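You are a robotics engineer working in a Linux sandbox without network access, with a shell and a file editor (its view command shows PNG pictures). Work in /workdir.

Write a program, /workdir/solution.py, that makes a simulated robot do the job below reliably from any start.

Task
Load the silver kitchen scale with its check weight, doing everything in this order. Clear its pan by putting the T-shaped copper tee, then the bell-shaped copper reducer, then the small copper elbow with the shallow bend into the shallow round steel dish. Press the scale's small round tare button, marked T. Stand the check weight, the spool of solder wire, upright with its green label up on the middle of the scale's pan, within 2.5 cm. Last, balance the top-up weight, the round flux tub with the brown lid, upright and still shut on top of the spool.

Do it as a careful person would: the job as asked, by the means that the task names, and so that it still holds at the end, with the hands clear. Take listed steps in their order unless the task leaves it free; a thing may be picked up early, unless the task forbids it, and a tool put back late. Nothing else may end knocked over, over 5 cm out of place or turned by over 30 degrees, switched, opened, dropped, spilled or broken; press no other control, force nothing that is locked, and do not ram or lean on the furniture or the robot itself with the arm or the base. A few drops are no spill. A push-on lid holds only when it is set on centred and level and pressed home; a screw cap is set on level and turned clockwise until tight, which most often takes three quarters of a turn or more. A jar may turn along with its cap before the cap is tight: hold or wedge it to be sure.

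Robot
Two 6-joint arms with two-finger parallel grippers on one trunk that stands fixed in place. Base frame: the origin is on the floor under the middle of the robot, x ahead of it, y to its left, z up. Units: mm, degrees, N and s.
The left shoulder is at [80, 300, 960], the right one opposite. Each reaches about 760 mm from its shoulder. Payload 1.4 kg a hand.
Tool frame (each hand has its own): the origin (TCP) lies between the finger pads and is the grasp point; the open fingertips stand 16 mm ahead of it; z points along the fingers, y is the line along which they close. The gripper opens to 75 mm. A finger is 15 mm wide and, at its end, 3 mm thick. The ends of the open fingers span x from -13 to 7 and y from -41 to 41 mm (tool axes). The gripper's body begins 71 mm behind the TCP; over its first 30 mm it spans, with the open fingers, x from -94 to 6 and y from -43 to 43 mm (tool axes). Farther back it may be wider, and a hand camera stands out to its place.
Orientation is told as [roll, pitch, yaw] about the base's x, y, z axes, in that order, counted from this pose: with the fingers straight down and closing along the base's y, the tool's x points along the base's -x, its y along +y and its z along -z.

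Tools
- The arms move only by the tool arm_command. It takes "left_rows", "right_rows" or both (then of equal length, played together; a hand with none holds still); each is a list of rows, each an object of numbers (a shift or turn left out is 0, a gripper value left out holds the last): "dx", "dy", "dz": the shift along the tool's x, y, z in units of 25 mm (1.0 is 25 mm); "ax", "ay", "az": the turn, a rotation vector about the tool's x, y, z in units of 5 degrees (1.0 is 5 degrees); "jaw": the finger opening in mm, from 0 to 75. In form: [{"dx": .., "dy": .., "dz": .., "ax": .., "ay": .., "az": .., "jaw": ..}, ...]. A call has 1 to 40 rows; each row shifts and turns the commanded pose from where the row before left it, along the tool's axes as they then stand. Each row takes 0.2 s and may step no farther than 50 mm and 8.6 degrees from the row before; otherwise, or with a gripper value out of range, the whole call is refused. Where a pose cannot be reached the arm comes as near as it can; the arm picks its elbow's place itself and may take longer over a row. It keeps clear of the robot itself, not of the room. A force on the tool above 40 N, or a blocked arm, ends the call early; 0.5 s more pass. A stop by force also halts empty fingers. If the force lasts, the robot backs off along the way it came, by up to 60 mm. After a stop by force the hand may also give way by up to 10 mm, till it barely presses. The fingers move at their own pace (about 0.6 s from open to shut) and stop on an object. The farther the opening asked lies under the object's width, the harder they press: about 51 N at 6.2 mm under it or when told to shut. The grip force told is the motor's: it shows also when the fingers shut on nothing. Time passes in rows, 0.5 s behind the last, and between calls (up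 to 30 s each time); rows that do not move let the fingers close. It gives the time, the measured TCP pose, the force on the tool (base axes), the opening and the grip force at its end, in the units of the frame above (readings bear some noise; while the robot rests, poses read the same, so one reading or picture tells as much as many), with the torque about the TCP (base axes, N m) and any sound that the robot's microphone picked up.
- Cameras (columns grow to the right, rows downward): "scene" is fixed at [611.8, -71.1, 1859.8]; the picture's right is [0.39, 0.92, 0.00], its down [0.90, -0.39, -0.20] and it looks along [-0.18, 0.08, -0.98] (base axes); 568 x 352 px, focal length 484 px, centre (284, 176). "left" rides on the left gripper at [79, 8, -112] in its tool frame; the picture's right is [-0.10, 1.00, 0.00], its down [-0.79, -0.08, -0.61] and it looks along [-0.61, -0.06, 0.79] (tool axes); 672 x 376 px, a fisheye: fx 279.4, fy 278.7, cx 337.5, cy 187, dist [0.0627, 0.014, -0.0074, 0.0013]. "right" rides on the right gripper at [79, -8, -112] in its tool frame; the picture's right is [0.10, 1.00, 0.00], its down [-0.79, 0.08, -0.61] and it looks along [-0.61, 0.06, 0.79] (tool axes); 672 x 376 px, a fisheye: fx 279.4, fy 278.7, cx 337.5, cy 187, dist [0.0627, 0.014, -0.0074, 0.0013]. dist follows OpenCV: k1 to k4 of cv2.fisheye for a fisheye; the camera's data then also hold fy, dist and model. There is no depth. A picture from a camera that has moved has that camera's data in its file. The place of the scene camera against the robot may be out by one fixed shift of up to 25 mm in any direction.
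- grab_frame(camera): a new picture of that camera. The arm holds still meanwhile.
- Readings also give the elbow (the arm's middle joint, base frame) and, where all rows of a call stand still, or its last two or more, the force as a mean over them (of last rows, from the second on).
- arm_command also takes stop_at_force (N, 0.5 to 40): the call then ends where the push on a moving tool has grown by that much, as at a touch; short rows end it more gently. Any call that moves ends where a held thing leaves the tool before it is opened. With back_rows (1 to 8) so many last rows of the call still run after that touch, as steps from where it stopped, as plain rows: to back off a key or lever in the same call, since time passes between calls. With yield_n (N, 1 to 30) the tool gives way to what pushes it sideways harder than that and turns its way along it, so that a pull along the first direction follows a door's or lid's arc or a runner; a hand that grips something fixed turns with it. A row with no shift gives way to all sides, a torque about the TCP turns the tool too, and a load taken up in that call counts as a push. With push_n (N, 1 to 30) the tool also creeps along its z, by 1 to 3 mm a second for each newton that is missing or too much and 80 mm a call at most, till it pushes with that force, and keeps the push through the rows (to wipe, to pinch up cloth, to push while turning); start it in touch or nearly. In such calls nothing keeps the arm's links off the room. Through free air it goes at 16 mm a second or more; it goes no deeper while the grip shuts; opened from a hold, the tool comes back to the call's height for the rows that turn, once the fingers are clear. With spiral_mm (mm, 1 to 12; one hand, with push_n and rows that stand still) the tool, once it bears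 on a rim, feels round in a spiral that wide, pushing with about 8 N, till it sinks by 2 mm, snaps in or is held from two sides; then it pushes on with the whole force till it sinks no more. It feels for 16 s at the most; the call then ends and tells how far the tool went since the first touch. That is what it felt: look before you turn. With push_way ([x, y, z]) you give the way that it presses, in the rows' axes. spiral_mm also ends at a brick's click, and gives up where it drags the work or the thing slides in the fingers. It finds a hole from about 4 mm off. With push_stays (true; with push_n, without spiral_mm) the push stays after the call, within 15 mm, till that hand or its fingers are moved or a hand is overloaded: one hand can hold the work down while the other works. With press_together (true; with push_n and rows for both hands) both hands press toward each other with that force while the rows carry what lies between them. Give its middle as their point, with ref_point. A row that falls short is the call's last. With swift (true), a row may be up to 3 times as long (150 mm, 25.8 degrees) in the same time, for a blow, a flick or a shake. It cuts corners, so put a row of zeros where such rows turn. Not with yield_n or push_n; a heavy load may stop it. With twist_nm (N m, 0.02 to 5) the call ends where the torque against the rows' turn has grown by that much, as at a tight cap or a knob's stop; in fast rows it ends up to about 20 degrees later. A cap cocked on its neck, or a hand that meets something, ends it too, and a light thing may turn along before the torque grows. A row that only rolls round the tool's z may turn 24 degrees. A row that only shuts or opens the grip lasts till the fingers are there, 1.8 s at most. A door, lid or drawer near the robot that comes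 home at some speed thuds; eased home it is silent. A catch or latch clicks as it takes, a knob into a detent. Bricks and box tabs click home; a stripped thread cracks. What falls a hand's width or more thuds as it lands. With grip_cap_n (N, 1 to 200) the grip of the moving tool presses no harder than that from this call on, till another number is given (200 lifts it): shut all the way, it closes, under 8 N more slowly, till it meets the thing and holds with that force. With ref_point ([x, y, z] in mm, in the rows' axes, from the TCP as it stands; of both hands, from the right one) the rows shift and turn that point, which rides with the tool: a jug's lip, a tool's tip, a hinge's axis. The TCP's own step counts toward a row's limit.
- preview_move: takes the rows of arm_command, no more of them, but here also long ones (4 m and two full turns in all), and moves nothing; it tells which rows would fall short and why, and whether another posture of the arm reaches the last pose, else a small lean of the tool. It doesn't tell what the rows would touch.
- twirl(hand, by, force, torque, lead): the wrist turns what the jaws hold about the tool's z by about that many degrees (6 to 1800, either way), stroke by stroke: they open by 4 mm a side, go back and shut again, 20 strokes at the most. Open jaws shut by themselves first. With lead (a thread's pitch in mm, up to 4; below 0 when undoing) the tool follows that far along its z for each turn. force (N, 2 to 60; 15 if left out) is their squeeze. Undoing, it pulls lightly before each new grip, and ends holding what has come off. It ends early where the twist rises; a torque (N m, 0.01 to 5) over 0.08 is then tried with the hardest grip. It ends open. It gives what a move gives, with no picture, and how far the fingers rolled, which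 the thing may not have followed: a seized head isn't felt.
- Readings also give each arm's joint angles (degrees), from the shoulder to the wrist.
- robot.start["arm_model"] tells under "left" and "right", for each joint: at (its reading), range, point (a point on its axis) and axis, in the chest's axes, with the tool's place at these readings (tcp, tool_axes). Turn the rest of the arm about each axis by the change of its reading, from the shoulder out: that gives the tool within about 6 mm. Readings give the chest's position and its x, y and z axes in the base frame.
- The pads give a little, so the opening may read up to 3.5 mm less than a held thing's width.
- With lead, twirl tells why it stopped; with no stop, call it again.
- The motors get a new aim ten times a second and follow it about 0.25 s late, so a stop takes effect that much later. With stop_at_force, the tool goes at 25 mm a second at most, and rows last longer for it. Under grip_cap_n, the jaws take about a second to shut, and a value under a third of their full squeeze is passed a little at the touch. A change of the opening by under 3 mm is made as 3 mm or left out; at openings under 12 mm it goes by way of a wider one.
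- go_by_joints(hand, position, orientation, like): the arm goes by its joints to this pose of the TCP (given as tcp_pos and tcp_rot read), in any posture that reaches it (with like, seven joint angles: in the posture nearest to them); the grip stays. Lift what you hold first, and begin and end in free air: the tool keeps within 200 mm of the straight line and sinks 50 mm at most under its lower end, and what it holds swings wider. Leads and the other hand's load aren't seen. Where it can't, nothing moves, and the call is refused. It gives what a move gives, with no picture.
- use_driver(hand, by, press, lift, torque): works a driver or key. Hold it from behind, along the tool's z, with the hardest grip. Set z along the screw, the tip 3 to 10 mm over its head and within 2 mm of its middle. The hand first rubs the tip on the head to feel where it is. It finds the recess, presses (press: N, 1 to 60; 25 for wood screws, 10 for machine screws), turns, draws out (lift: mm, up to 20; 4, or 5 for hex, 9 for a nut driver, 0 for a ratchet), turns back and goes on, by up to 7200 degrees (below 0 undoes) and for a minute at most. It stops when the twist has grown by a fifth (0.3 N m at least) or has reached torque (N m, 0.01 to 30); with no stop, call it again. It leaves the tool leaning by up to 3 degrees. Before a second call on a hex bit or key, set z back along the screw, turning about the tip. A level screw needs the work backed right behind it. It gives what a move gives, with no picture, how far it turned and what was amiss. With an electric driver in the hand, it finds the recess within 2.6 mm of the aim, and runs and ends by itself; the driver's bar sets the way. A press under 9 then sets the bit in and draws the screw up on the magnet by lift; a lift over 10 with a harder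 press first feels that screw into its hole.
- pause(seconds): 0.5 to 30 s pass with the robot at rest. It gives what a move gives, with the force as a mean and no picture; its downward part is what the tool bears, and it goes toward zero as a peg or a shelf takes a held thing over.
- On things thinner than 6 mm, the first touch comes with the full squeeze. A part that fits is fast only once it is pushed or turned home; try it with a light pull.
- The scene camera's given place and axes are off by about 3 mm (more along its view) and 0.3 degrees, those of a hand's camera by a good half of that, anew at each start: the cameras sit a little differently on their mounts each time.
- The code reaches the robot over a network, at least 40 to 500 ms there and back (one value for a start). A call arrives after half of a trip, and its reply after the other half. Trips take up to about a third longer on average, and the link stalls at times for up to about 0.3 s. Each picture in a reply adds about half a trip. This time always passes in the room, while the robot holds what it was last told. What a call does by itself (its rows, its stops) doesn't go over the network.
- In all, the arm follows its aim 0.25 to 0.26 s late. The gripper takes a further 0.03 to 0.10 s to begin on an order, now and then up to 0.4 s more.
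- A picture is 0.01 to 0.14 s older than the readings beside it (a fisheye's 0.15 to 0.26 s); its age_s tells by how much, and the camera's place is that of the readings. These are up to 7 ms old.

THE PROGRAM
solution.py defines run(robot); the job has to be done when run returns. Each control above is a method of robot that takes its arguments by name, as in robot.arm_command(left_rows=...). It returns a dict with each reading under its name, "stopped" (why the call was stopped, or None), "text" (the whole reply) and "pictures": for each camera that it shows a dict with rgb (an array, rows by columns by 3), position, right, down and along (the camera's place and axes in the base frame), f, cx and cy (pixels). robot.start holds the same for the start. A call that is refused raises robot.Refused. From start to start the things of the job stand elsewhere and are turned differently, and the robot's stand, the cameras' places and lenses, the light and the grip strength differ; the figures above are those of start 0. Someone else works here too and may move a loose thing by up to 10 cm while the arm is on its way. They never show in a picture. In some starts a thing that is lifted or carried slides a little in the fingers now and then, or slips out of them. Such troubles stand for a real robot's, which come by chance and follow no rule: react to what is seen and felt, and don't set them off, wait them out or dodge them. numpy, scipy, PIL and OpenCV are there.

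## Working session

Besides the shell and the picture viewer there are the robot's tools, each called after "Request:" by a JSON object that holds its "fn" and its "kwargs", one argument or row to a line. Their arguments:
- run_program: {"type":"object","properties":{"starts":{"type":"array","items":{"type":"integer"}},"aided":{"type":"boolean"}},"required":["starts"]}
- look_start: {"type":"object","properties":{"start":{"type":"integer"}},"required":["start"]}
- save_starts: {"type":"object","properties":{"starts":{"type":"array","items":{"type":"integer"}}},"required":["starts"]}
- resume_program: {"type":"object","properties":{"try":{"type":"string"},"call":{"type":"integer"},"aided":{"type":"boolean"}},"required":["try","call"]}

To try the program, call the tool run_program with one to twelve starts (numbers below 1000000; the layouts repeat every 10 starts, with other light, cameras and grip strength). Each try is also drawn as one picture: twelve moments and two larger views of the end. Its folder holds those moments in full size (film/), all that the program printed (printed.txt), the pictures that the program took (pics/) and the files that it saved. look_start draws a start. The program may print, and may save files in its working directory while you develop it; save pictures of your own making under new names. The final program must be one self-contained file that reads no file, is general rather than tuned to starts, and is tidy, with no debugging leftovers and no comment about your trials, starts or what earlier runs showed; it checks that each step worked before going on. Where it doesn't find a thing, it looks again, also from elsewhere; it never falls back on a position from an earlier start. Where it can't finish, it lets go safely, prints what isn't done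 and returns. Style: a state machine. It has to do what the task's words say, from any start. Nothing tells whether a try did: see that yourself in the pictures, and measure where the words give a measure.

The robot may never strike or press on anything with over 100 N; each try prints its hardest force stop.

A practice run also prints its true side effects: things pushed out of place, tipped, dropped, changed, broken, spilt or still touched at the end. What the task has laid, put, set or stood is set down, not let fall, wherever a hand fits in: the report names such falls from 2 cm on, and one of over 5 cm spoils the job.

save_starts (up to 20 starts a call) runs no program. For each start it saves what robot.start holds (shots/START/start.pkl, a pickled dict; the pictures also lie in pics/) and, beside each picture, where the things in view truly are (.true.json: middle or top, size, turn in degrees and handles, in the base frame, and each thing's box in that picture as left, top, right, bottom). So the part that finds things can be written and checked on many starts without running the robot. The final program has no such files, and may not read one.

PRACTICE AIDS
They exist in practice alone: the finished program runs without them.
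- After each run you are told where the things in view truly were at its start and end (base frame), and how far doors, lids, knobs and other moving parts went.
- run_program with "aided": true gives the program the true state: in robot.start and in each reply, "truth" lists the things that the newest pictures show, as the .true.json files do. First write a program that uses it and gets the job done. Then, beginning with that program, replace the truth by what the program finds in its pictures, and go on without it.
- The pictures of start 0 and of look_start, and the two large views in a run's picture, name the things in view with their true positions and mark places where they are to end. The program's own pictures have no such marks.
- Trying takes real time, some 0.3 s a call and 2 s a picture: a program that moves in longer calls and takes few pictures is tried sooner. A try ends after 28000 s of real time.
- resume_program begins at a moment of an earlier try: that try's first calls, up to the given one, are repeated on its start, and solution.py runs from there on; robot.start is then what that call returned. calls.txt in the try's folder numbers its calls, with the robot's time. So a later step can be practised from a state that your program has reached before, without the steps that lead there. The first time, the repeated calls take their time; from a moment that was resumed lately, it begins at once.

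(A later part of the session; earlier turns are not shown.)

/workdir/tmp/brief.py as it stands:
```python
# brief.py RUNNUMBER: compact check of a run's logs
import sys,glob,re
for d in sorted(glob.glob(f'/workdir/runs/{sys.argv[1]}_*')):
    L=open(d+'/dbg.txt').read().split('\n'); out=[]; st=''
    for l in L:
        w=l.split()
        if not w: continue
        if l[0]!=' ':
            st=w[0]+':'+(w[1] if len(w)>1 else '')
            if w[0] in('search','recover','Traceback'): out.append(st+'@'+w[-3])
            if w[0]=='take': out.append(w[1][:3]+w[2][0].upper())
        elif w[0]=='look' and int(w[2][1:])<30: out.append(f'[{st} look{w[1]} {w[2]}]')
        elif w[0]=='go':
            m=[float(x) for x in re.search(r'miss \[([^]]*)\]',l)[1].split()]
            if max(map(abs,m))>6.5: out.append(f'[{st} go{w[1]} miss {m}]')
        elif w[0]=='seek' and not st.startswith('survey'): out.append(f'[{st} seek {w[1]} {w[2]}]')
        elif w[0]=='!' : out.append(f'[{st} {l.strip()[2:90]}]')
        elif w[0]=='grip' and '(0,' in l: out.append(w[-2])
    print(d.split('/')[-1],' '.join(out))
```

```bash
cd /workdir; python3 tmp/brief.py 028; grep -n -A60 "^carry spool" runs/028_start206/dbg.txt | cut -c1-170 | head -120
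```

```text
028_start200 teeL 38.8 redL 44.8 elbL 19.0 [press:tare 73 ['heard: click']] spoR 55.7 [carry:spool seek scale 0.50] [carry:spool seek scale 0.25] [set_down:spool seek scale 0.52] [set_down:spool seek scale 0.22] tubL 73.6
028_start201 teeL 39.2 redL 44.7 elbL 17.1 [press:tare 73 ['heard: click']] [approach:spool seek spool 0.60] [approach:spool seek spool 0.39] spoR 56.2 tubL 73.3
028_start202 teeL 39.2 redL 44.8 elbL 18.9 [press:tare 71 ['heard: click']] spoR 55.5 tubL 73.6
028_start203 teeL 39.2 redL 44.6 elbL 18.9 [aim:tare seek scale 0.58] [aim:tare seek scale 0.29] [aim:tare seek scale 0.58] [aim:tare seek scale 0.30] [press:tare 71 ['heard: click']] spoR 55.9 tubL 74.0
028_start206 teeL 38.2 [set_down:tee look23 s19] redL 44.6 elbL 17.3 [set_down:elbow look61 s29] [press:tare 76 ['heard: click']] spoR 55.8 [carry:spool 89 ['stopped in row 8 (right hand): the held thing left the tool; the commanded pose is ] recover:spool@90 spoR 55.8 [set_down:spool seek scale 0.39] [set_down:spool seek scale 0.31] tubL 73.1
163:carry spool right call 88 t 253.2
164-    ! 89 ['stopped in row 8 (right hand): the held thing left the tool; the commanded pose is now the measured one']
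165-recover spool right call 90 t 257.7
166-    go 91 to [ 515.  -182.3 1022.1] miss [ 1.7 -0.4 -0.1] 0.1 ln42 w0.0 F [ 1.9 -0.1 -1.6]
167-clear_view spool right call 91 t 260.4
168-    go 92 to [ 276.4 -425.  1050.2] miss [ 0.1 -0.2  0.2] 0.4 ln15 w38.2 F [-2.1  2.  -2.3]
169-survey spool None call 92 t 266.1
170-    seek scale 0.48 [563.5 -40.  895.9] 0 1
171-    seek dish 0.58 [671.  161.1 895.9] 0 1
172-    seek spool 0.56 [ 516.4 -226.3  895.9] 4 1
173-    seek tub 0.62 [463.  150.6 895.9] 0 1
174-    seek reducer 0.62 [647.3 153.2 908.9] 0 1
175-    seek tee 0.36 [687.  174.2 920.9] 14 1
176-    seek elbow 0.42 [672.6 208.2 917.7] 168 1
177-approach spool None call 93 t 266.1
178-    go 94 to [ 473.4 -233.2  990.1] miss [1.  0.6 1. ] 0.2 ln37 w74.9 F [-3.3 -1.3 -2.3]
179-    look 95 s218 err [  3.2 -14.1   0.3] [-2.8  1.6 -1.8] sca57/95 dis32/28 tub70/46 tee17/11 red60/42 spo70/76
180-    go 96 to [ 498.2 -228.5  947.1] miss [ 0.4 -0.9  0.5] 0.4 ln37 w74.9 F [-0.9  0.9  1.7]
181-    look 97 s185 err [  2.3 -13.2   0.4] [-2.9  1.7 -1.6] sca50/87 dis49/30 tub60/31 tee16/8 red69/38 spo63/72
182-take spool right call 97 t 275.3
183-    go 98 to [ 512.3 -227.1  921.9] miss [-1.9  0.2 -0.3] 0.4 ln37 w74.9 F [-5.2 -0.8 -1.1]
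184-    look 99 s143 err [  1.7 -13.    0.4] [-3.   1.7 -1.6] sca42/81 dis49/28 tub43/21 tee3/7 red71/34 spo55/71
185-    grip 100 (0, 200) 55.8 53.0
186-lift spool right call 100 t 281.4
187-    go 101 to [ 510.7 -227.3  959.7] miss [ 2.5  1.8 -0.8] 0.4 ln37 w55.8 F [ 1.1  0.6 -3.6]
188-    look 102 s164 err [  2.  -13.5  -0. ] [-3.1  1.8 -1.6] sca52/87 dis52/29 tub69/27 tee18/10 red67/40 spo54/56d3
189-    held [1.2 2.  0.2] tilt 0
190:carry spool right call 102 t 284.5
191-    go 103 to [576.9 -44.3 959.7] miss [ 0.4  2.  -0. ] 0.6 ln37 w55.8 F [-7.9 -3.5 -6.7]
192-    look 104 s98 err [  3.7 -15.2  -2.2] [-3.7  0.8 -1.6] sca38/36 dis32/14 tub63/47 red59/17 spo55/55d3
193-    held [ 1.1  2.6 -0. ] tilt 0
194-set_down spool right call 104 t 289.3
195-    go 105 to [575.8 -45.  937.9] miss [ 0.9 -0.1  4.2] 0.8 ln38 w55.8 F [ 7.7  4.5 -2.6]
196-    look 106 s95 err [  3.1 -14.9  -3.3] [-3.7  0.8 -1.6] sca33/40 dis51/13 tub60/46 red59/10 spo55/55d2
197-    held [0.4 1.9 0.7] tilt 0
198-    seek scale 0.39 [563.7 -39.7 895.9] -1 1
199-    seek scale 0.31 [562.4 -40.7 895.9] 0 1
200-    go 108 to [576.6 -44.8 937.6] miss [-0.2 -0.7  1.4] 0.1 ln38 w55.8 F [6.2 3.5 3.6]
201-let_go spool right call 108 t 295.5
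202-    grip 109 (63.8,) 64.1 0.1
203-    go 110 to [554.5 -56.2 977.8] miss [ 0.6  1.2 -1. ] 0.2 ln38 w64.1 F [6.7 2.3 2.1]
204-    look 111 s156 err [  3.7 -15.4  -1.9] [-3.5  0.7 -1.7] sca49/44 dis50/23 tub60/75 red59/15 elb43/6 spo59/74
205-clear_view spool right call 111 t 299.6
206-    go 112 to [ 276.4 -425.  1050.2] miss [-1.5  2.3 -1.8] 0.4 ln15 w37.8 F [-1.5  1.3 -2.5]
207-survey spool None call 112 t 306.7
208-    seek scale 0.48 [563.7 -40.  895.9] 0 1
209-    seek dish 0.58 [671.  161.  895.9] 0 1
210-    seek spool 0.58 [583.1 -38.4 913.9] 23 1
211-    seek tub 0.62 [463.1 150.7 895.9] 0 1
212-    seek reducer 0.62 [647.2 153.2 908.9] 0 1
213-    seek tee 0.35 [686.5 174.2 920.9] 14 1
214-    seek elbow 0.43 [672.3 208.3 917.7] 168 1
215-approach tub None call 113 t 306.7
216-    go 114 to [405.3 172.1 986.2] miss [ 2.1  0.3 -5.2] 0.5 ln43 w74.9 F [-1.2  0.6  1.2]
217-    look 115 s131 err [ 5.5 -5.1 -0.2] [-0.   1.9 -0.3] sca42/91 dis70/23 tub57/74 red69/30 elb0/8 spo37/15
218-    go 116 to [432.7 162.6 945.9] miss [2.6 2.3 1.9] 0.5 ln43 w74.9 F [-0.3  0.1  1.6]
219-    look 117 s112 err [ 5.1 -6.5 -0.6] [-0.2  1.9 -0.5] sca42/85 dis66/20 tub51/74 red65/25 spo41/12
220-take tub left call 117 t 315.4
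221-    go 118 to [452.1 156.  922.4] miss [-2.2  1.2 -1.6] 0.9 ln42 w74.9 F [-3.1  1.6 -0.8]
222-    look 119 s69 err [ 4.5 -5.9 -0.8] [-0.2  2.  -0.4] sca32/64 dis47/12 tub52/62 red64/21
223-    grip 120 (0, 200) 73.1 53.1
224-lift tub left call 120 t 322.0
225-    go 121 to [449.8 157.4 944.9] miss [2.2 0.3 1.1] 0.7 ln43 w73.1 F [0.9 0.6 0.5]
226-    look 122 s81 err [ 4.8 -6.  -1.1] [-0.1  2.  -0.5] sca39/68 dis29/8 red71/15 spo37/16 tub58/60d2
227-    held [ 0.3 -0.7  2.1] tilt 1
228-carry tub left call 122 t 324.6
229-    go 123 to [568.5 -28.2 994.6] miss [3.7 2.6 3.5] 0.7 ln43 w73.1 F [-7.7  4.8 -4.9]
230-    look 124 s133 err [ 7.6 -5.8 -4.1] [ 1.   1.9 -0.5] sca40/38 dis68/27 red53/22 spo53/59 tub64/60
231-    held [ 0.2 -1.2  1.7] tilt 1
232-set_down tub left call 124 t 330.0
233-    go 125 to [567.6 -27.4 978.9] miss [2.  1.3 2.9] 0.4 ln43 w73.1 F [ 7.2 -4.2  1.1]
234-    look 126 s110 err [ 7.4 -5.4 -4.5] [ 0.9  2.  -0.5] sca34/51 dis69/25 red51/20 spo52/31 tub65/61
235-    held [ 0.3 -1.2  1.6] tilt 1
236-    go 127 to [569.6 -25.9 979.1] miss [2.4 1.9 1.6] 0.6 ln43 w73.1 F [ 6.  -4.7  2.5]
237-let_go tub left call 127 t 335.1
238-    grip 128 (75.0,) 74.9 0.1
239-    go 129 to [557.4 -15.  967.5] miss [2.1 0.9 0.6] 0.4 ln43 w74.9 F [ 5.8 -4.3  2.2]
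240-    look 130 s125 err [ 6.4 -6.4 -4. ] [ 0.5  1.9 -0.8] sca33/67 dis75/22 red49/23 spo57/40 tub58/78d2
241-    go 131 to [ 535.5   -0.2 1007.2] miss [2.7 0.7 0.6] 0.5 ln44 w74.9 F [ 3.4 -2.5  1.5]
242-    look 132 s157 err [ 6.6 -6.3 -2.9] [ 0.5  1.8 -0.7] sca40/61 dis72/28 tee38/5 red48/51 spo52/34 tub72/74
243-clear_view tub left call 132 t 342.0
244-    go 133 to [ 276.4  425.  1050.2] miss [-1.   0.3  0.9] 0.4 ln15 w38.2 F [-1.4 -2.6 -3.8]
245-survey tub None call 133 t 349.2
246-    seek scale 0.49 [563.6 -40.  895.9] 0 1
247-    seek dish 0.59 [670.2 161.9 895.9] 0 1
248-    seek tub 0.47 [582.8 -37.6 955.9] 0 1
249-    seek reducer 0.61 [647.2 153.2 908.9] 0 1
250-    seek tee 0.37 [687.2 174.4 920.9] 13 1
```

View /workdir/runs/028_start206/film.png

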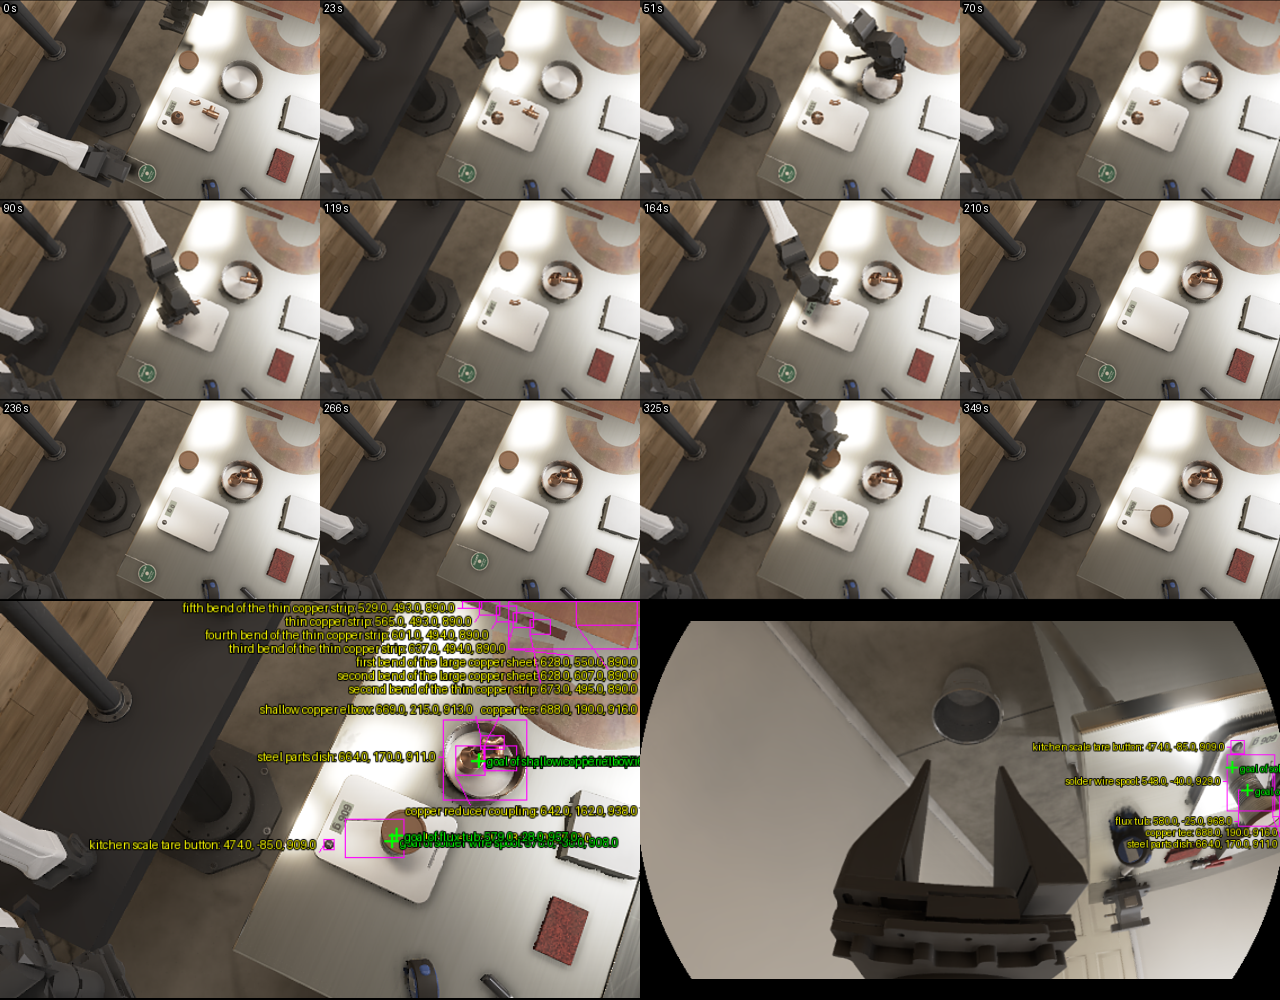

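Request:
{"fn": "run_program", "kwargs": {
  "starts": [204,205,207,208,209,216,217,218]
}}

```text
start 204: the program ran to its end; ended at 254 s after 116 calls; force stops 0; side effects: none; picture: runs/029_start204/film.png
truly, at the start (base frame, mm): copper tee middle [558.0, 67.0, 919.0], turned 90.0 degrees; steel parts dish middle [562.0, 217.0, 911.0], turned -113.0 degrees; copper reducer coupling middle [500.0, -4.0, 942.0], turned 32.0 degrees; shallow copper elbow middle [495.0, 75.0, 917.0], turned 90.0 degrees; kitchen scale tare button middle [424.0, -35.0, 909.0], slid to -0.0 (shut 0.0, open 2.0); solder wire spool middle [467.0, -161.0, 911.0], turned 90.0 degrees; kitchen scale pan top [528.0, 20.0, 908.0], turned -90.0 degrees; flux tub middle [410.0, 210.0, 908.0], turned 90.0 degrees; flux tub lid middle [410.0, 210.0, 924.0], turned 90.0 degrees; eighth bend of the thin copper strip middle [370.0, 541.0, 890.0], turned to -0.0 degrees (shut 0.0, open 70.0); seventh bend of the thin copper strip middle [407.0, 542.0, 890.0], turned to -0.0 degrees (shut 0.0, open 70.0); sixth bend of the thin copper strip middle [443.0, 542.0, 890.0], turned to -0.0 degrees (shut 0.0, open 70.0); fifth bend of the thin copper strip middle [479.0, 543.0, 890.0], turned to -0.0 degrees (shut 0.0, open 70.0); thin copper strip middle [515.0, 543.0, 890.0], turned 90.0 degrees; fourth bend of the thin copper strip middle [551.0, 544.0, 890.0], turned to -0.0 degrees (shut 0.0, open 70.0); kitchen scale middle [510.0, 20.0, 899.0], turned -90.0 degrees
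truly, at the end (base frame, mm): copper tee middle [578.0, 240.0, 915.0], turned 85.0 degrees; steel parts dish middle [562.0, 217.0, 911.0], turned -113.0 degrees; copper reducer coupling middle [575.0, 190.0, 938.0], turned 15.0 degrees; shallow copper elbow middle [529.0, 211.0, 913.0], turned 40.0 degrees; kitchen scale tare button middle [424.0, -35.0, 909.0], slid to -0.0 (shut 0.0, open 2.0); solder wire spool middle [503.0, 4.0, 929.0], turned 123.0 degrees; kitchen scale pan top [528.0, 20.0, 908.0], turned -90.0 degrees; flux tub middle [524.0, 22.0, 968.0], turned 69.0 degrees
truly, parts that move: kitchen scale tare button slides from 0 (shut) to 2 (open) mm: -0 at the start, -0 to 2 on the way, -0 at the end; eighth bend of the thin copper strip turns from 0 (shut) to 70 (open) degrees: -0 at the start, -0 to -0 on the way, -0 at the end; seventh bend of the thin copper strip turns from 0 (shut) to 70 (open) degrees: -0 at the start, -0 to -0 on the way, -0 at the end; sixth bend of the thin copper strip turns from 0 (shut) to 70 (open) degrees: -0 at the start, -0 to -0 on the way, -0 at the end; fifth bend of the thin copper strip turns from 0 (shut) to 70 (open) degrees: -0 at the start, -0 to -0 on the way, -0 at the end; fourth bend of the thin copper strip turns from 0 (shut) to 70 (open) degrees: -0 at the start, -0 to -0 on the way, -0 at the end; third bend of the thin copper strip turns from 0 (shut) to 70 (open) degrees: -0 at the start, -0 to -0 on the way, -0 at the end; second bend of the thin copper strip turns from 0 (shut) to 70 (open) degrees: -0 at the start, -0 to -0 on the way, -0 at the end
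The job is done.

start 205: the program ran to its end; ended at 266 s after 115 calls; force stops 0; side effects: none; picture: runs/029_start205/film.png
truly, at the start (base frame, mm): copper tee middle [558.0, 67.0, 919.0], turned 90.0 degrees; steel parts dish middle [634.0, 220.0, 911.0], turned -103.0 degrees; copper reducer coupling middle [545.0, -4.0, 942.0], turned -142.0 degrees; shallow copper elbow middle [495.0, 75.0, 917.0], turned 90.0 degrees; kitchen scale tare button middle [424.0, -35.0, 909.0], slid to -0.0 (shut 0.0, open 2.0); solder wire spool middle [445.0, -201.0, 911.0], turned 90.0 degrees; kitchen scale pan top [528.0, 20.0, 908.0], turned -90.0 degrees; flux tub middle [410.0, 210.0, 908.0], turned 90.0 degrees; flux tub lid middle [410.0, 210.0, 924.0], turned 90.0 degrees; eighth bend of the thin copper strip middle [370.0, 541.0, 890.0], turned to -0.0 degrees (shut 0.0, open 70.0); seventh bend of the thin copper strip middle [407.0, 542.0, 890.0], turned to -0.0 degrees (shut 0.0, open 70.0); sixth bend of the thin copper strip middle [443.0, 542.0, 890.0], turned to -0.0 degrees (shut 0.0, open 70.0); fifth bend of the thin copper strip middle [479.0, 543.0, 890.0], turned to -0.0 degrees (shut 0.0, open 70.0); thin copper strip middle [515.0, 543.0, 890.0], turned 90.0 degrees; fourth bend of the thin copper strip middle [551.0, 544.0, 890.0], turned to -0.0 degrees (shut 0.0, open 70.0); kitchen scale middle [510.0, 20.0, 899.0], turned -90.0 degrees
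truly, at the end (base frame, mm): copper tee middle [657.0, 241.0, 915.0], turned 83.0 degrees; steel parts dish middle [634.0, 220.0, 911.0], turned -103.0 degrees; copper reducer coupling middle [636.0, 191.0, 938.0], turned -121.0 degrees; shallow copper elbow middle [605.0, 224.0, 913.0], turned 56.0 degrees; kitchen scale tare button middle [424.0, -35.0, 909.0], slid to -0.0 (shut 0.0, open 2.0); solder wire spool middle [501.0, 6.0, 929.0], turned 120.0 degrees; kitchen scale pan top [528.0, 20.0, 908.0], turned -90.0 degrees; flux tub middle [529.0, 19.0, 968.0], turned 74.0 degrees
truly, parts that move: kitchen scale tare button slides from 0 (shut) to 2 (open) mm: -0 at the start, -0 to 2 on the way, -0 at the end; eighth bend of the thin copper strip turns from 0 (shut) to 70 (open) degrees: -0 at the start, -0 to -0 on the way, -0 at the end; seventh bend of the thin copper strip turns from 0 (shut) to 70 (open) degrees: -0 at the start, -0 to -0 on the way, -0 at the end; sixth bend of the thin copper strip turns from 0 (shut) to 70 (open) degrees: -0 at the start, -0 to -0 on the way, -0 at the end; fifth bend of the thin copper strip turns from 0 (shut) to 70 (open) degrees: -0 at the start, -0 to -0 on the way, -0 at the end; fourth bend of the thin copper strip turns from 0 (shut) to 70 (open) degrees: -0 at the start, -0 to -0 on the way, -0 at the end; third bend of the thin copper strip turns from 0 (shut) to 70 (open) degrees: -0 at the start, -0 to -0 on the way, -0 at the end; second bend of the thin copper strip turns from 0 (shut) to 70 (open) degrees: -0 at the start, -0 to -0 on the way, -0 at the end
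The job is done.

start 207: the program ran to its end; ended at 311 s after 119 calls; force stops 0; side effects: none; picture: runs/029_start207/film.png
truly, at the start (base frame, mm): copper tee middle [508.0, 17.0, 919.0], turned 90.0 degrees; steel parts dish middle [588.0, 169.0, 911.0], turned -18.0 degrees; copper reducer coupling middle [441.0, -59.0, 942.0], turned 24.0 degrees; shallow copper elbow middle [445.0, 25.0, 917.0], turned 90.0 degrees; kitchen scale tare button middle [374.0, -85.0, 909.0], slid to -0.0 (shut 0.0, open 2.0); solder wire spool middle [461.0, -259.0, 911.0], turned 90.0 degrees; kitchen scale pan top [478.0, -30.0, 908.0], turned -90.0 degrees; flux tub middle [360.0, 160.0, 908.0], turned 90.0 degrees; eighth bend of the thin copper strip middle [320.0, 491.0, 890.0], turned to -0.0 degrees (shut 0.0, open 70.0); seventh bend of the thin copper strip middle [357.0, 492.0, 890.0], turned to -0.0 degrees (shut 0.0, open 70.0); sixth bend of the thin copper strip middle [393.0, 492.0, 890.0], turned to -0.0 degrees (shut 0.0, open 70.0); fifth bend of the thin copper strip middle [429.0, 493.0, 890.0], turned to -0.0 degrees (shut 0.0, open 70.0); thin copper strip middle [465.0, 493.0, 890.0], turned 90.0 degrees; tape measure middle [610.0, -230.0, 923.0], turned 120.0 degrees; fourth bend of the thin copper strip middle [501.0, 494.0, 890.0], turned to -0.0 degrees (shut 0.0, open 70.0); third bend of the thin copper strip middle [537.0, 494.0, 890.0], turned to -0.0 degrees (shut 0.0, open 70.0)
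truly, at the end (base frame, mm): copper tee middle [605.0, 188.0, 915.0], turned 78.0 degrees; steel parts dish middle [588.0, 169.0, 911.0], turned -18.0 degrees; copper reducer coupling middle [565.0, 154.0, 938.0], turned 83.0 degrees; shallow copper elbow middle [619.0, 142.0, 913.0], turned 61.0 degrees; kitchen scale tare button middle [374.0, -85.0, 909.0], slid to -0.0 (shut 0.0, open 2.0); solder wire spool middle [451.0, -42.0, 929.0], turned 116.0 degrees; kitchen scale pan top [478.0, -30.0, 908.0], turned -90.0 degrees; flux tub middle [476.0, -24.0, 968.0], turned 77.0 degrees; eighth bend of the thin copper strip middle [320.0, 491.0, 890.0], turned to -0.0 degrees (shut 0.0, open 70.0); seventh bend of the thin copper strip middle [357.0, 492.0, 890.0], turned to -0.0 degrees (shut 0.0, open 70.0); sixth bend of the thin copper strip middle [393.0, 492.0, 890.0], turned to -0.0 degrees (shut 0.0, open 70.0); fifth bend of the thin copper strip middle [429.0, 493.0, 890.0], turned to -0.0 degrees (shut 0.0, open 70.0); thin copper strip middle [465.0, 493.0, 890.0], turned 90.0 degrees; fourth bend of the thin copper strip middle [501.0, 494.0, 890.0], turned to -0.0 degrees (shut 0.0, open 70.0); third bend of the thin copper strip middle [537.0, 494.0, 890.0], turned to -0.0 degrees (shut 0.0, open 70.0); first bend of the large copper sheet middle [528.0, 550.0, 890.0], turned to -0.0 degrees (shut 0.0, open 45.0)
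truly, parts that move: kitchen scale tare button slides from 0 (shut) to 2 (open) mm: -0 at the start, -0 to 2 on the way, -0 at the end; eighth bend of the thin copper strip turns from 0 (shut) to 70 (open) degrees: -0 at the start, -0 to -0 on the way, -0 at the end; seventh bend of the thin copper strip turns from 0 (shut) to 70 (open) degrees: -0 at the start, -0 to -0 on the way, -0 at the end; sixth bend of the thin copper strip turns from 0 (shut) to 70 (open) degrees: -0 at the start, -0 to -0 on the way, -0 at the end; fifth bend of the thin copper strip turns from 0 (shut) to 70 (open) degrees: -0 at the start, -0 to -0 on the way, -0 at the end; fourth bend of the thin copper strip turns from 0 (shut) to 70 (open) degrees: -0 at the start, -0 to -0 on the way, -0 at the end; third bend of the thin copper strip turns from 0 (shut) to 70 (open) degrees: -0 at the start, -0 to -0 on the way, -0 at the end; first bend of the thin copper strip turns from 0 (shut) to 70 (open) degrees: -0 at the start, -0 to -0 on the way, -0 at the end
The job is done.

start 208: the program ran to its end; ended at 359 s after 152 calls; force stops 0; side effects: none; picture: runs/029_start208/film.png
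truly, at the start (base frame, mm): copper tee middle [558.0, 17.0, 919.0], turned 90.0 degrees; steel parts dish middle [655.0, 181.0, 911.0], turned 10.0 degrees; copper reducer coupling middle [477.0, -60.0, 942.0], turned 177.0 degrees; shallow copper elbow middle [495.0, 25.0, 917.0], turned 90.0 degrees; kitchen scale tare button middle [424.0, -85.0, 909.0], slid to -0.0 (shut 0.0, open 2.0); solder wire spool middle [506.0, -228.0, 911.0], turned 90.0 degrees; kitchen scale pan top [528.0, -30.0, 908.0], turned -90.0 degrees; flux tub middle [410.0, 160.0, 908.0], turned 90.0 degrees; flux tub lid middle [410.0, 160.0, 924.0], turned 90.0 degrees; eighth bend of the thin copper strip middle [370.0, 491.0, 890.0], turned to -0.0 degrees (shut 0.0, open 70.0); seventh bend of the thin copper strip middle [407.0, 492.0, 890.0], turned to -0.0 degrees (shut 0.0, open 70.0); sixth bend of the thin copper strip middle [443.0, 492.0, 890.0], turned to -0.0 degrees (shut 0.0, open 70.0); fifth bend of the thin copper strip middle [479.0, 493.0, 890.0], turned to -0.0 degrees (shut 0.0, open 70.0); thin copper strip middle [515.0, 493.0, 890.0], turned 90.0 degrees; fourth bend of the thin copper strip middle [551.0, 494.0, 890.0], turned to -0.0 degrees (shut 0.0, open 70.0); kitchen scale middle [510.0, -30.0, 899.0], turned -90.0 degrees
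truly, at the end (base frame, mm): copper tee middle [675.0, 205.0, 915.0], turned 90.0 degrees; steel parts dish middle [655.0, 181.0, 911.0], turned 10.0 degrees; copper reducer coupling middle [660.0, 154.0, 938.0], turned -165.0 degrees; shallow copper elbow middle [624.0, 189.0, 913.0], turned 62.0 degrees; kitchen scale tare button middle [424.0, -85.0, 909.0], slid to -0.0 (shut 0.0, open 2.0); solder wire spool middle [499.0, -39.0, 929.0], turned 114.0 degrees; kitchen scale pan top [528.0, -30.0, 908.0], turned -90.0 degrees; flux tub middle [531.0, -28.0, 968.0], turned 75.0 degrees; eighth bend of the thin copper strip middle [370.0, 491.0, 890.0], turned to -0.0 degrees (shut 0.0, open 70.0); seventh bend of the thin copper strip middle [407.0, 492.0, 890.0], turned to -0.0 degrees (shut 0.0, open 70.0); sixth bend of the thin copper strip middle [443.0, 492.0, 890.0], turned to -0.0 degrees (shut 0.0, open 70.0); fifth bend of the thin copper strip middle [479.0, 493.0, 890.0], turned to -0.0 degrees (shut 0.0, open 70.0); thin copper strip middle [515.0, 493.0, 890.0], turned 90.0 degrees; fourth bend of the thin copper strip middle [551.0, 494.0, 890.0], turned to -0.0 degrees (shut 0.0, open 70.0); third bend of the thin copper strip middle [587.0, 494.0, 890.0], turned to -0.0 degrees (shut 0.0, open 70.0); first bend of the large copper sheet middle [578.0, 550.0, 890.0], turned to -0.0 degrees (shut 0.0, open 45.0)
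truly, parts that move: kitchen scale tare button slides from 0 (shut) to 2 (open) mm: -0 at the start, -0 to 2 on the way, -0 at the end; eighth bend of the thin copper strip turns from 0 (shut) to 70 (open) degrees: -0 at the start, -0 to -0 on the way, -0 at the end; seventh bend of the thin copper strip turns from 0 (shut) to 70 (open) degrees: -0 at the start, -0 to -0 on the way, -0 at the end; sixth bend of the thin copper strip turns from 0 (shut) to 70 (open) degrees: -0 at the start, -0 to -0 on the way, -0 at the end; fifth bend of the thin copper strip turns from 0 (shut) to 70 (open) degrees: -0 at the start, -0 to -0 on the way, -0 at the end; fourth bend of the thin copper strip turns from 0 (shut) to 70 (open) degrees: -0 at the start, -0 to -0 on the way, -0 at the end; third bend of the thin copper strip turns from 0 (shut) to 70 (open) degrees: -0 at the start, -0 to -0 on the way, -0 at the end; first bend of the thin copper strip turns from 0 (shut) to 70 (open) degrees: -0 at the start, -0 to -0 on the way, -0 at the end
Trouble in lift (tee): stopped in row 10 (left hand): the held thing left the tool
Trouble in lift (tee): stopped in row 6 (left hand): the held thing left the tool
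Trouble in lift (tee): stopped in row 9 (left hand): the held thing left the tool
The job is done.

start 209: the program ran to its end; ended at 422 s after 173 calls; force stops 0; side effects: flux tub tipped; flux tub/cap is still touched; picture: runs/029_start209/film.png
truly, at the start (base frame, mm): copper tee middle [558.0, 67.0, 919.0], turned 90.0 degrees; steel parts dish middle [563.0, 235.0, 911.0], turned 67.0 degrees; copper reducer coupling middle [460.0, -34.0, 942.0], turned 44.0 degrees; shallow copper elbow middle [495.0, 75.0, 917.0], turned 90.0 degrees; kitchen scale tare button middle [424.0, -35.0, 909.0], slid to -0.0 (shut 0.0, open 2.0); solder wire spool middle [434.0, -247.0, 911.0], turned 90.0 degrees; kitchen scale pan top [528.0, 20.0, 908.0], turned -90.0 degrees; flux tub middle [410.0, 210.0, 908.0], turned 90.0 degrees; flux tub lid middle [410.0, 210.0, 924.0], turned 90.0 degrees; eighth bend of the thin copper strip middle [370.0, 541.0, 890.0], turned to -0.0 degrees (shut 0.0, open 70.0); seventh bend of the thin copper strip middle [407.0, 542.0, 890.0], turned to -0.0 degrees (shut 0.0, open 70.0); sixth bend of the thin copper strip middle [443.0, 542.0, 890.0], turned to -0.0 degrees (shut 0.0, open 70.0); fifth bend of the thin copper strip middle [479.0, 543.0, 890.0], turned to -0.0 degrees (shut 0.0, open 70.0); thin copper strip middle [515.0, 543.0, 890.0], turned 90.0 degrees; kitchen scale middle [510.0, 20.0, 899.0], turned -90.0 degrees; fourth bend of the thin copper strip middle [551.0, 544.0, 890.0], turned to -0.0 degrees (shut 0.0, open 70.0)
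truly, at the end (base frame, mm): copper tee middle [576.0, 257.0, 915.0], turned 85.0 degrees; steel parts dish middle [563.0, 235.0, 911.0], turned 67.0 degrees; copper reducer coupling middle [575.0, 209.0, 938.0], turned 36.0 degrees; shallow copper elbow middle [528.0, 226.0, 913.0], turned 75.0 degrees; kitchen scale tare button middle [424.0, -35.0, 909.0], slid to -0.0 (shut 0.0, open 2.0); solder wire spool middle [507.0, 6.0, 929.0], turned 124.0 degrees; kitchen scale pan top [528.0, 20.0, 908.0], turned -90.0 degrees; flux tub middle [277.0, 447.0, 1027.0], turned 137.0 degrees; flux tub lid middle [286.0, 454.0, 1038.0], turned 137.0 degrees; eighth bend of the thin copper strip middle [370.0, 541.0, 890.0], turned to -0.0 degrees (shut 0.0, open 70.0); seventh bend of the thin copper strip middle [407.0, 542.0, 890.0], turned to -0.0 degrees (shut 0.0, open 70.0); sixth bend of the thin copper strip middle [443.0, 542.0, 890.0], turned to -0.0 degrees (shut 0.0, open 70.0); fifth bend of the thin copper strip middle [479.0, 543.0, 890.0], turned to -0.0 degrees (shut 0.0, open 70.0); thin copper strip middle [515.0, 543.0, 890.0], turned 90.0 degrees; first bend of the large copper sheet middle [578.0, 600.0, 890.0], turned to -0.0 degrees (shut 0.0, open 45.0)
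truly, parts that move: kitchen scale tare button slides from 0 (shut) to 2 (open) mm: -0 at the start, -0 to 2 on the way, -0 at the end; eighth bend of the thin copper strip turns from 0 (shut) to 70 (open) degrees: -0 at the start, -0 to -0 on the way, -0 at the end; seventh bend of the thin copper strip turns from 0 (shut) to 70 (open) degrees: -0 at the start, -0 to -0 on the way, -0 at the end; sixth bend of the thin copper strip turns from 0 (shut) to 70 (open) degrees: -0 at the start, -0 to -0 on the way, -0 at the end; fifth bend of the thin copper strip turns from 0 (shut) to 70 (open) degrees: -0 at the start, -0 to -0 on the way, -0 at the end; fourth bend of the thin copper strip turns from 0 (shut) to 70 (open) degrees: -0 at the start, -0 to -0 on the way, -0 at the end; third bend of the thin copper strip turns from 0 (shut) to 70 (open) degrees: -0 at the start, -0 to -0 on the way, -0 at the end; first bend of the thin copper strip turns from 0 (shut) to 70 (open) degrees: -0 at the start, -0 to -0 on the way, -0 at the end
The elbow has been moved.
Trouble in carry (elbow): the elbow does not come over its place
Trouble in lift (spool): stopped in row 9 (right hand): the held thing left the tool
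Not seen: tub
Trouble in approach (tub): no way to bring the tub to its place
Trouble in approach (tub): no way to bring the tub to its place
Trouble in approach (tub): no way to bring the tub to its place
Trouble in approach (tub): no way to bring the tub to its place
Trouble in approach (tub): no way to bring the tub to its place
Not done: balance the tub on the spool

start 216: the program ran to its end; ended at 273 s after 119 calls; force stops 0; side effects: none; picture: runs/029_start216/film.png
truly, at the start (base frame, mm): copper tee middle [608.0, 17.0, 919.0], turned 90.0 degrees; steel parts dish middle [664.0, 170.0, 911.0], turned -123.0 degrees; copper reducer coupling middle [509.0, -55.0, 942.0], turned 103.0 degrees; shallow copper elbow middle [545.0, 25.0, 917.0], turned 90.0 degrees; kitchen scale tare button middle [474.0, -85.0, 909.0], slid to -0.0 (shut 0.0, open 2.0); solder wire spool middle [461.0, -267.0, 911.0], turned 90.0 degrees; kitchen scale pan top [578.0, -30.0, 908.0], turned -90.0 degrees; flux tub middle [460.0, 160.0, 908.0], turned 90.0 degrees; flux tub lid middle [460.0, 160.0, 924.0], turned 90.0 degrees; eighth bend of the thin copper strip middle [420.0, 491.0, 890.0], turned to -0.0 degrees (shut 0.0, open 70.0); seventh bend of the thin copper strip middle [457.0, 492.0, 890.0], turned to -0.0 degrees (shut 0.0, open 70.0); sixth bend of the thin copper strip middle [493.0, 492.0, 890.0], turned to -0.0 degrees (shut 0.0, open 70.0); fifth bend of the thin copper strip middle [529.0, 493.0, 890.0], turned to -0.0 degrees (shut 0.0, open 70.0); thin copper strip middle [565.0, 493.0, 890.0], turned 90.0 degrees; fourth bend of the thin copper strip middle [601.0, 494.0, 890.0], turned to -0.0 degrees (shut 0.0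, open 70.0); kitchen scale middle [560.0, -30.0, 899.0], turned -90.0 degrees
truly, at the end (base frame, mm): copper tee middle [689.0, 193.0, 915.0], turned 95.0 degrees; steel parts dish middle [664.0, 170.0, 911.0], turned -123.0 degrees; copper reducer coupling middle [673.0, 140.0, 938.0], turned 120.0 degrees; shallow copper elbow middle [643.0, 173.0, 913.0], turned 45.0 degrees; kitchen scale tare button middle [474.0, -85.0, 909.0], slid to -0.0 (shut 0.0, open 2.0); solder wire spool middle [550.0, -42.0, 929.0], turned 115.0 degrees; kitchen scale pan top [578.0, -30.0, 908.0], turned -90.0 degrees; flux tub middle [589.0, -24.0, 968.0], turned 68.0 degrees; eighth bend of the thin copper strip middle [420.0, 491.0, 890.0], turned to -0.0 degrees (shut 0.0, open 70.0); seventh bend of the thin copper strip middle [457.0, 492.0, 890.0], turned to -0.0 degrees (shut 0.0, open 70.0); sixth bend of the thin copper strip middle [493.0, 492.0, 890.0], turned to -0.0 degrees (shut 0.0, open 70.0); fifth bend of the thin copper strip middle [529.0, 493.0, 890.0], turned to -0.0 degrees (shut 0.0, open 70.0); thin copper strip middle [565.0, 493.0, 890.0], turned 90.0 degrees; fourth bend of the thin copper strip middle [601.0, 494.0, 890.0], turned to -0.0 degrees (shut 0.0, open 70.0); third bend of the thin copper strip middle [637.0, 494.0, 890.0], turned to -0.0 degrees (shut 0.0, open 70.0); first bend of the large copper sheet middle [628.0, 550.0, 890.0], turned to -0.0 degrees (shut 0.0, open 45.0)
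truly, parts that move: kitchen scale tare button slides from 0 (shut) to 2 (open) mm: -0 at the start, -0 to 2 on the way, -0 at the end; eighth bend of the thin copper strip turns from 0 (shut) to 70 (open) degrees: -0 at the start, -0 to -0 on the way, -0 at the end; seventh bend of the thin copper strip turns from 0 (shut) to 70 (open) degrees: -0 at the start, -0 to -0 on the way, -0 at the end; sixth bend of the thin copper strip turns from 0 (shut) to 70 (open) degrees: -0 at the start, -0 to -0 on the way, -0 at the end; fifth bend of the thin copper strip turns from 0 (shut) to 70 (open) degrees: -0 at the start, -0 to -0 on the way, -0 at the end; fourth bend of the thin copper strip turns from 0 (shut) to 70 (open) degrees: -0 at the start, -0 to -0 on the way, -0 at the end; third bend of the thin copper strip turns from 0 (shut) to 70 (open) degrees: -0 at the start, -0 to -0 on the way, -0 at the end; second bend of the thin copper strip turns from 0 (shut) to 70 (open) degrees: -0 at the start, -0 to -0 on the way, -0 at the end
The job is done.

start 217: the program ran to its end; ended at 277 s after 115 calls; force stops 0; side effects: none; picture: runs/029_start217/film.png
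truly, at the start (base frame, mm): copper tee middle [508.0, 17.0, 919.0], turned 90.0 degrees; steel parts dish middle [588.0, 169.0, 911.0], turned -18.0 degrees; copper reducer coupling middle [441.0, -59.0, 942.0], turned 24.0 degrees; shallow copper elbow middle [445.0, 25.0, 917.0], turned 90.0 degrees; kitchen scale tare button middle [374.0, -85.0, 909.0], slid to -0.0 (shut 0.0, open 2.0); solder wire spool middle [461.0, -259.0, 911.0], turned 90.0 degrees; kitchen scale pan top [478.0, -30.0, 908.0], turned -90.0 degrees; flux tub middle [360.0, 160.0, 908.0], turned 90.0 degrees; eighth bend of the thin copper strip middle [320.0, 491.0, 890.0], turned to -0.0 degrees (shut 0.0, open 70.0); seventh bend of the thin copper strip middle [357.0, 492.0, 890.0], turned to -0.0 degrees (shut 0.0, open 70.0); sixth bend of the thin copper strip middle [393.0, 492.0, 890.0], turned to -0.0 degrees (shut 0.0, open 70.0); fifth bend of the thin copper strip middle [429.0, 493.0, 890.0], turned to -0.0 degrees (shut 0.0, open 70.0); thin copper strip middle [465.0, 493.0, 890.0], turned 90.0 degrees; tape measure middle [610.0, -230.0, 923.0], turned 120.0 degrees; fourth bend of the thin copper strip middle [501.0, 494.0, 890.0], turned to -0.0 degrees (shut 0.0, open 70.0); third bend of the thin copper strip middle [537.0, 494.0, 890.0], turned to -0.0 degrees (shut 0.0, open 70.0)
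truly, at the end (base frame, mm): copper tee middle [614.0, 186.0, 915.0], turned 78.0 degrees; steel parts dish middle [588.0, 169.0, 911.0], turned -18.0 degrees; copper reducer coupling middle [586.0, 138.0, 938.0], turned 42.0 degrees; shallow copper elbow middle [562.0, 175.0, 913.0], turned 48.0 degrees; kitchen scale tare button middle [374.0, -85.0, 909.0], slid to -0.0 (shut 0.0, open 2.0); solder wire spool middle [451.0, -42.0, 929.0], turned 118.0 degrees; kitchen scale pan top [478.0, -30.0, 908.0], turned -90.0 degrees; flux tub middle [485.0, -29.0, 968.0], turned 76.0 degrees; eighth bend of the thin copper strip middle [320.0, 491.0, 890.0], turned to -0.0 degrees (shut 0.0, open 70.0); seventh bend of the thin copper strip middle [357.0, 492.0, 890.0], turned to -0.0 degrees (shut 0.0, open 70.0); sixth bend of the thin copper strip middle [393.0, 492.0, 890.0], turned to -0.0 degrees (shut 0.0, open 70.0); fifth bend of the thin copper strip middle [429.0, 493.0, 890.0], turned to -0.0 degrees (shut 0.0, open 70.0); thin copper strip middle [465.0, 493.0, 890.0], turned 90.0 degrees; fourth bend of the thin copper strip middle [501.0, 494.0, 890.0], turned to -0.0 degrees (shut 0.0, open 70.0); third bend of the thin copper strip middle [537.0, 494.0, 890.0], turned to -0.0 degrees (shut 0.0, open 70.0); first bend of the large copper sheet middle [528.0, 550.0, 890.0], turned to -0.0 degrees (shut 0.0, open 45.0)
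truly, parts that move: kitchen scale tare button slides from 0 (shut) to 2 (open) mm: -0 at the start, -0 to 2 on the way, -0 at the end; eighth bend of the thin copper strip turns from 0 (shut) to 70 (open) degrees: -0 at the start, -0 to -0 on the way, -0 at the end; seventh bend of the thin copper strip turns from 0 (shut) to 70 (open) degrees: -0 at the start, -0 to -0 on the way, -0 at the end; sixth bend of the thin copper strip turns from 0 (shut) to 70 (open) degrees: -0 at the start, -0 to -0 on the way, -0 at the end; fifth bend of the thin copper strip turns from 0 (shut) to 70 (open) degrees: -0 at the start, -0 to -0 on the way, -0 at the end; fourth bend of the thin copper strip turns from 0 (shut) to 70 (open) degrees: -0 at the start, -0 to -0 on the way, -0 at the end; third bend of the thin copper strip turns from 0 (shut) to 70 (open) degrees: -0 at the start, -0 to -0 on the way, -0 at the end; first bend of the thin copper strip turns from 0 (shut) to 70 (open) degrees: -0 at the start, -0 to -0 on the way, -0 at the end
The job is done.

start 218: the program ran to its end; ended at 265 s after 119 calls; force stops 0; side effects: none; picture: runs/029_start218/film.png
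truly, at the start (base frame, mm): copper tee middle [558.0, 17.0, 919.0], turned 90.0 degrees; steel parts dish middle [655.0, 181.0, 911.0], turned 10.0 degrees; copper reducer coupling middle [477.0, -60.0, 942.0], turned 177.0 degrees; shallow copper elbow middle [495.0, 25.0, 917.0], turned 90.0 degrees; kitchen scale tare button middle [424.0, -85.0, 909.0], slid to -0.0 (shut 0.0, open 2.0); solder wire spool middle [506.0, -228.0, 911.0], turned 90.0 degrees; kitchen scale pan top [528.0, -30.0, 908.0], turned -90.0 degrees; flux tub middle [410.0, 160.0, 908.0], turned 90.0 degrees; flux tub lid middle [410.0, 160.0, 924.0], turned 90.0 degrees; eighth bend of the thin copper strip middle [370.0, 491.0, 890.0], turned to -0.0 degrees (shut 0.0, open 70.0); seventh bend of the thin copper strip middle [407.0, 492.0, 890.0], turned to -0.0 degrees (shut 0.0, open 70.0); sixth bend of the thin copper strip middle [443.0, 492.0, 890.0], turned to -0.0 degrees (shut 0.0, open 70.0); fifth bend of the thin copper strip middle [479.0, 493.0, 890.0], turned to -0.0 degrees (shut 0.0, open 70.0); thin copper strip middle [515.0, 493.0, 890.0], turned 90.0 degrees; fourth bend of the thin copper strip middle [551.0, 494.0, 890.0], turned to -0.0 degrees (shut 0.0, open 70.0); kitchen scale middle [510.0, -30.0, 899.0], turned -90.0 degrees
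truly, at the end (base frame, mm): copper tee middle [678.0, 206.0, 915.0], turned 96.0 degrees; steel parts dish middle [655.0, 181.0, 911.0], turned 10.0 degrees; copper reducer coupling middle [657.0, 151.0, 938.0], turned -176.0 degrees; shallow copper elbow middle [629.0, 192.0, 913.0], turned 46.0 degrees; kitchen scale tare button middle [424.0, -85.0, 909.0], slid to -0.0 (shut 0.0, open 2.0); solder wire spool middle [499.0, -39.0, 929.0], turned 112.0 degrees; kitchen scale pan top [528.0, -30.0, 908.0], turned -90.0 degrees; flux tub middle [531.0, -29.0, 968.0], turned 76.0 degrees; eighth bend of the thin copper strip middle [370.0, 491.0, 890.0], turned to -0.0 degrees (shut 0.0, open 70.0); seventh bend of the thin copper strip middle [407.0, 492.0, 890.0], turned to -0.0 degrees (shut 0.0, open 70.0); sixth bend of the thin copper strip middle [443.0, 492.0, 890.0], turned to -0.0 degrees (shut 0.0, open 70.0); fifth bend of the thin copper strip middle [479.0, 493.0, 890.0], turned to -0.0 degrees (shut 0.0, open 70.0); thin copper strip middle [515.0, 493.0, 890.0], turned 90.0 degrees; fourth bend of the thin copper strip middle [551.0, 494.0, 890.0], turned to -0.0 degrees (shut 0.0, open 70.0); third bend of the thin copper strip middle [587.0, 494.0, 890.0], turned to -0.0 degrees (shut 0.0, open 70.0); first bend of the large copper sheet middle [578.0, 550.0, 890.0], turned to -0.0 degrees (shut 0.0, open 45.0)
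truly, parts that move: kitchen scale tare button slides from 0 (shut) to 2 (open) mm: -0 at the start, -0 to 2 on the way, -0 at the end; eighth bend of the thin copper strip turns from 0 (shut) to 70 (open) degrees: -0 at the start, -0 to -0 on the way, -0 at the end; seventh bend of the thin copper strip turns from 0 (shut) to 70 (open) degrees: -0 at the start, -0 to -0 on the way, -0 at the end; sixth bend of the thin copper strip turns from 0 (shut) to 70 (open) degrees: -0 at the start, -0 to -0 on the way, -0 at the end; fifth bend of the thin copper strip turns from 0 (shut) to 70 (open) degrees: -0 at the start, -0 to -0 on the way, -0 at the end; fourth bend of the thin copper strip turns from 0 (shut) to 70 (open) degrees: -0 at the start, -0 to -0 on the way, -0 at the end; third bend of the thin copper strip turns from 0 (shut) to 70 (open) degrees: -0 at the start, -0 to -0 on the way, -0 at the end; first bend of the thin copper strip turns from 0 (shut) to 70 (open) degrees: -0 at the start, -0 to -0 on the way, -0 at the end
The reducer has been moved.
The job is done.
```

```bash
cd /workdir; python3 tmp/brief.py 029
```

```text
029_start204 teeL 38.9 redL 44.5 elbL 18.2 [press:tare 73 ['heard: click']] spoR 55.2 tubL 73.9 [let_go:tub go111 miss [5.5, -2.8, 7.1]]
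029_start205 teeL 38.8 redL 44.8 elbL 18.4 [press:tare 71 ['heard: click']] spoR 55.6 [set_down:spool seek scale 0.56] [set_down:spool seek scale 0.30] tubL 73.6
029_start207 teeL 39.1 redL 44.4 elbL 17.0 [press:tare 74 ['heard: click']] spoR 55.4 tubL 73.6 [let_go:tub go112 miss [7.6, -4.8, 10.3]]
029_start208 teeL 38.2 [lift:tee 13 ['stopped in row 10 (left hand): the held thing left the tool; the commanded pose is ] recover:tee@14 teeL 38.9 [lift:tee 25 ['stopped in row 6 (left hand): the held thing left the tool; the commanded pose is n] recover:tee@26 teeL 38.7 [lift:tee 37 ['stopped in row 9 (left hand): the held thing left the tool; the commanded pose is n] recover:tee@38 teeL 38.9 [set_down:tee look55 s21] redL 44.5 elbL 19.1 [press:tare 108 ['heard: click']] spoR 56.0 [set_down:spool seek scale 0.53] [set_down:spool seek scale 0.22] tubL 73.7
029_start209 teeL 39.2 redL 44.5 [approach:elbow seek elbow 0.18] [approach:elbow seek elbow 0.23] elbL 18.2 recover:elbow@64 elbL 17.9 [press:tare 106 ['heard: click']] spoR 55.4 [lift:spool 117 ['stopped in row 9 (right hand): the held thing left the tool; the commanded pose is] recover:spool@118 spoR 55.2 tubL 73.9 [let_go:tub go156 miss [7.1, -4.4, 11.8]] [let_go:tub go158 miss [-4.5, 3.2, -8.5]] search:tub@161 [search:tub seek tub 0.16] [search:tub seek tub 0.13] recover:tub@168 recover:tub@169 recover:tub@170 recover:tub@171 recover:tub@172
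029_start216 teeL 38.7 redL 44.1 elbL 18.3 [press:tare 74 ['heard: click']] spoR 55.5 [carry:spool seek scale 0.36] [carry:spool seek scale 0.26] [set_down:spool seek scale 0.35] [set_down:spool seek scale 0.12] tubR 73.5
029_start217 teeL 38.9 redL 44.4 elbL 19.0 [press:tare 71 ['heard: click']] spoR 55.8 [set_down:spool seek scale 0.60] [set_down:spool seek scale 0.22] tubL 73.6
029_start218 teeL 38.9 [set_down:tee look18 s26] [approach:reducer seek reducer 0.66] [approach:reducer seek reducer 0.47] redL 44.0 elbL 18.9 [press:tare 75 ['heard: click']] spoR 55.7 [set_down:spool seek scale 0.40] [set_down:spool seek scale 0.23] tubL 73.7
```

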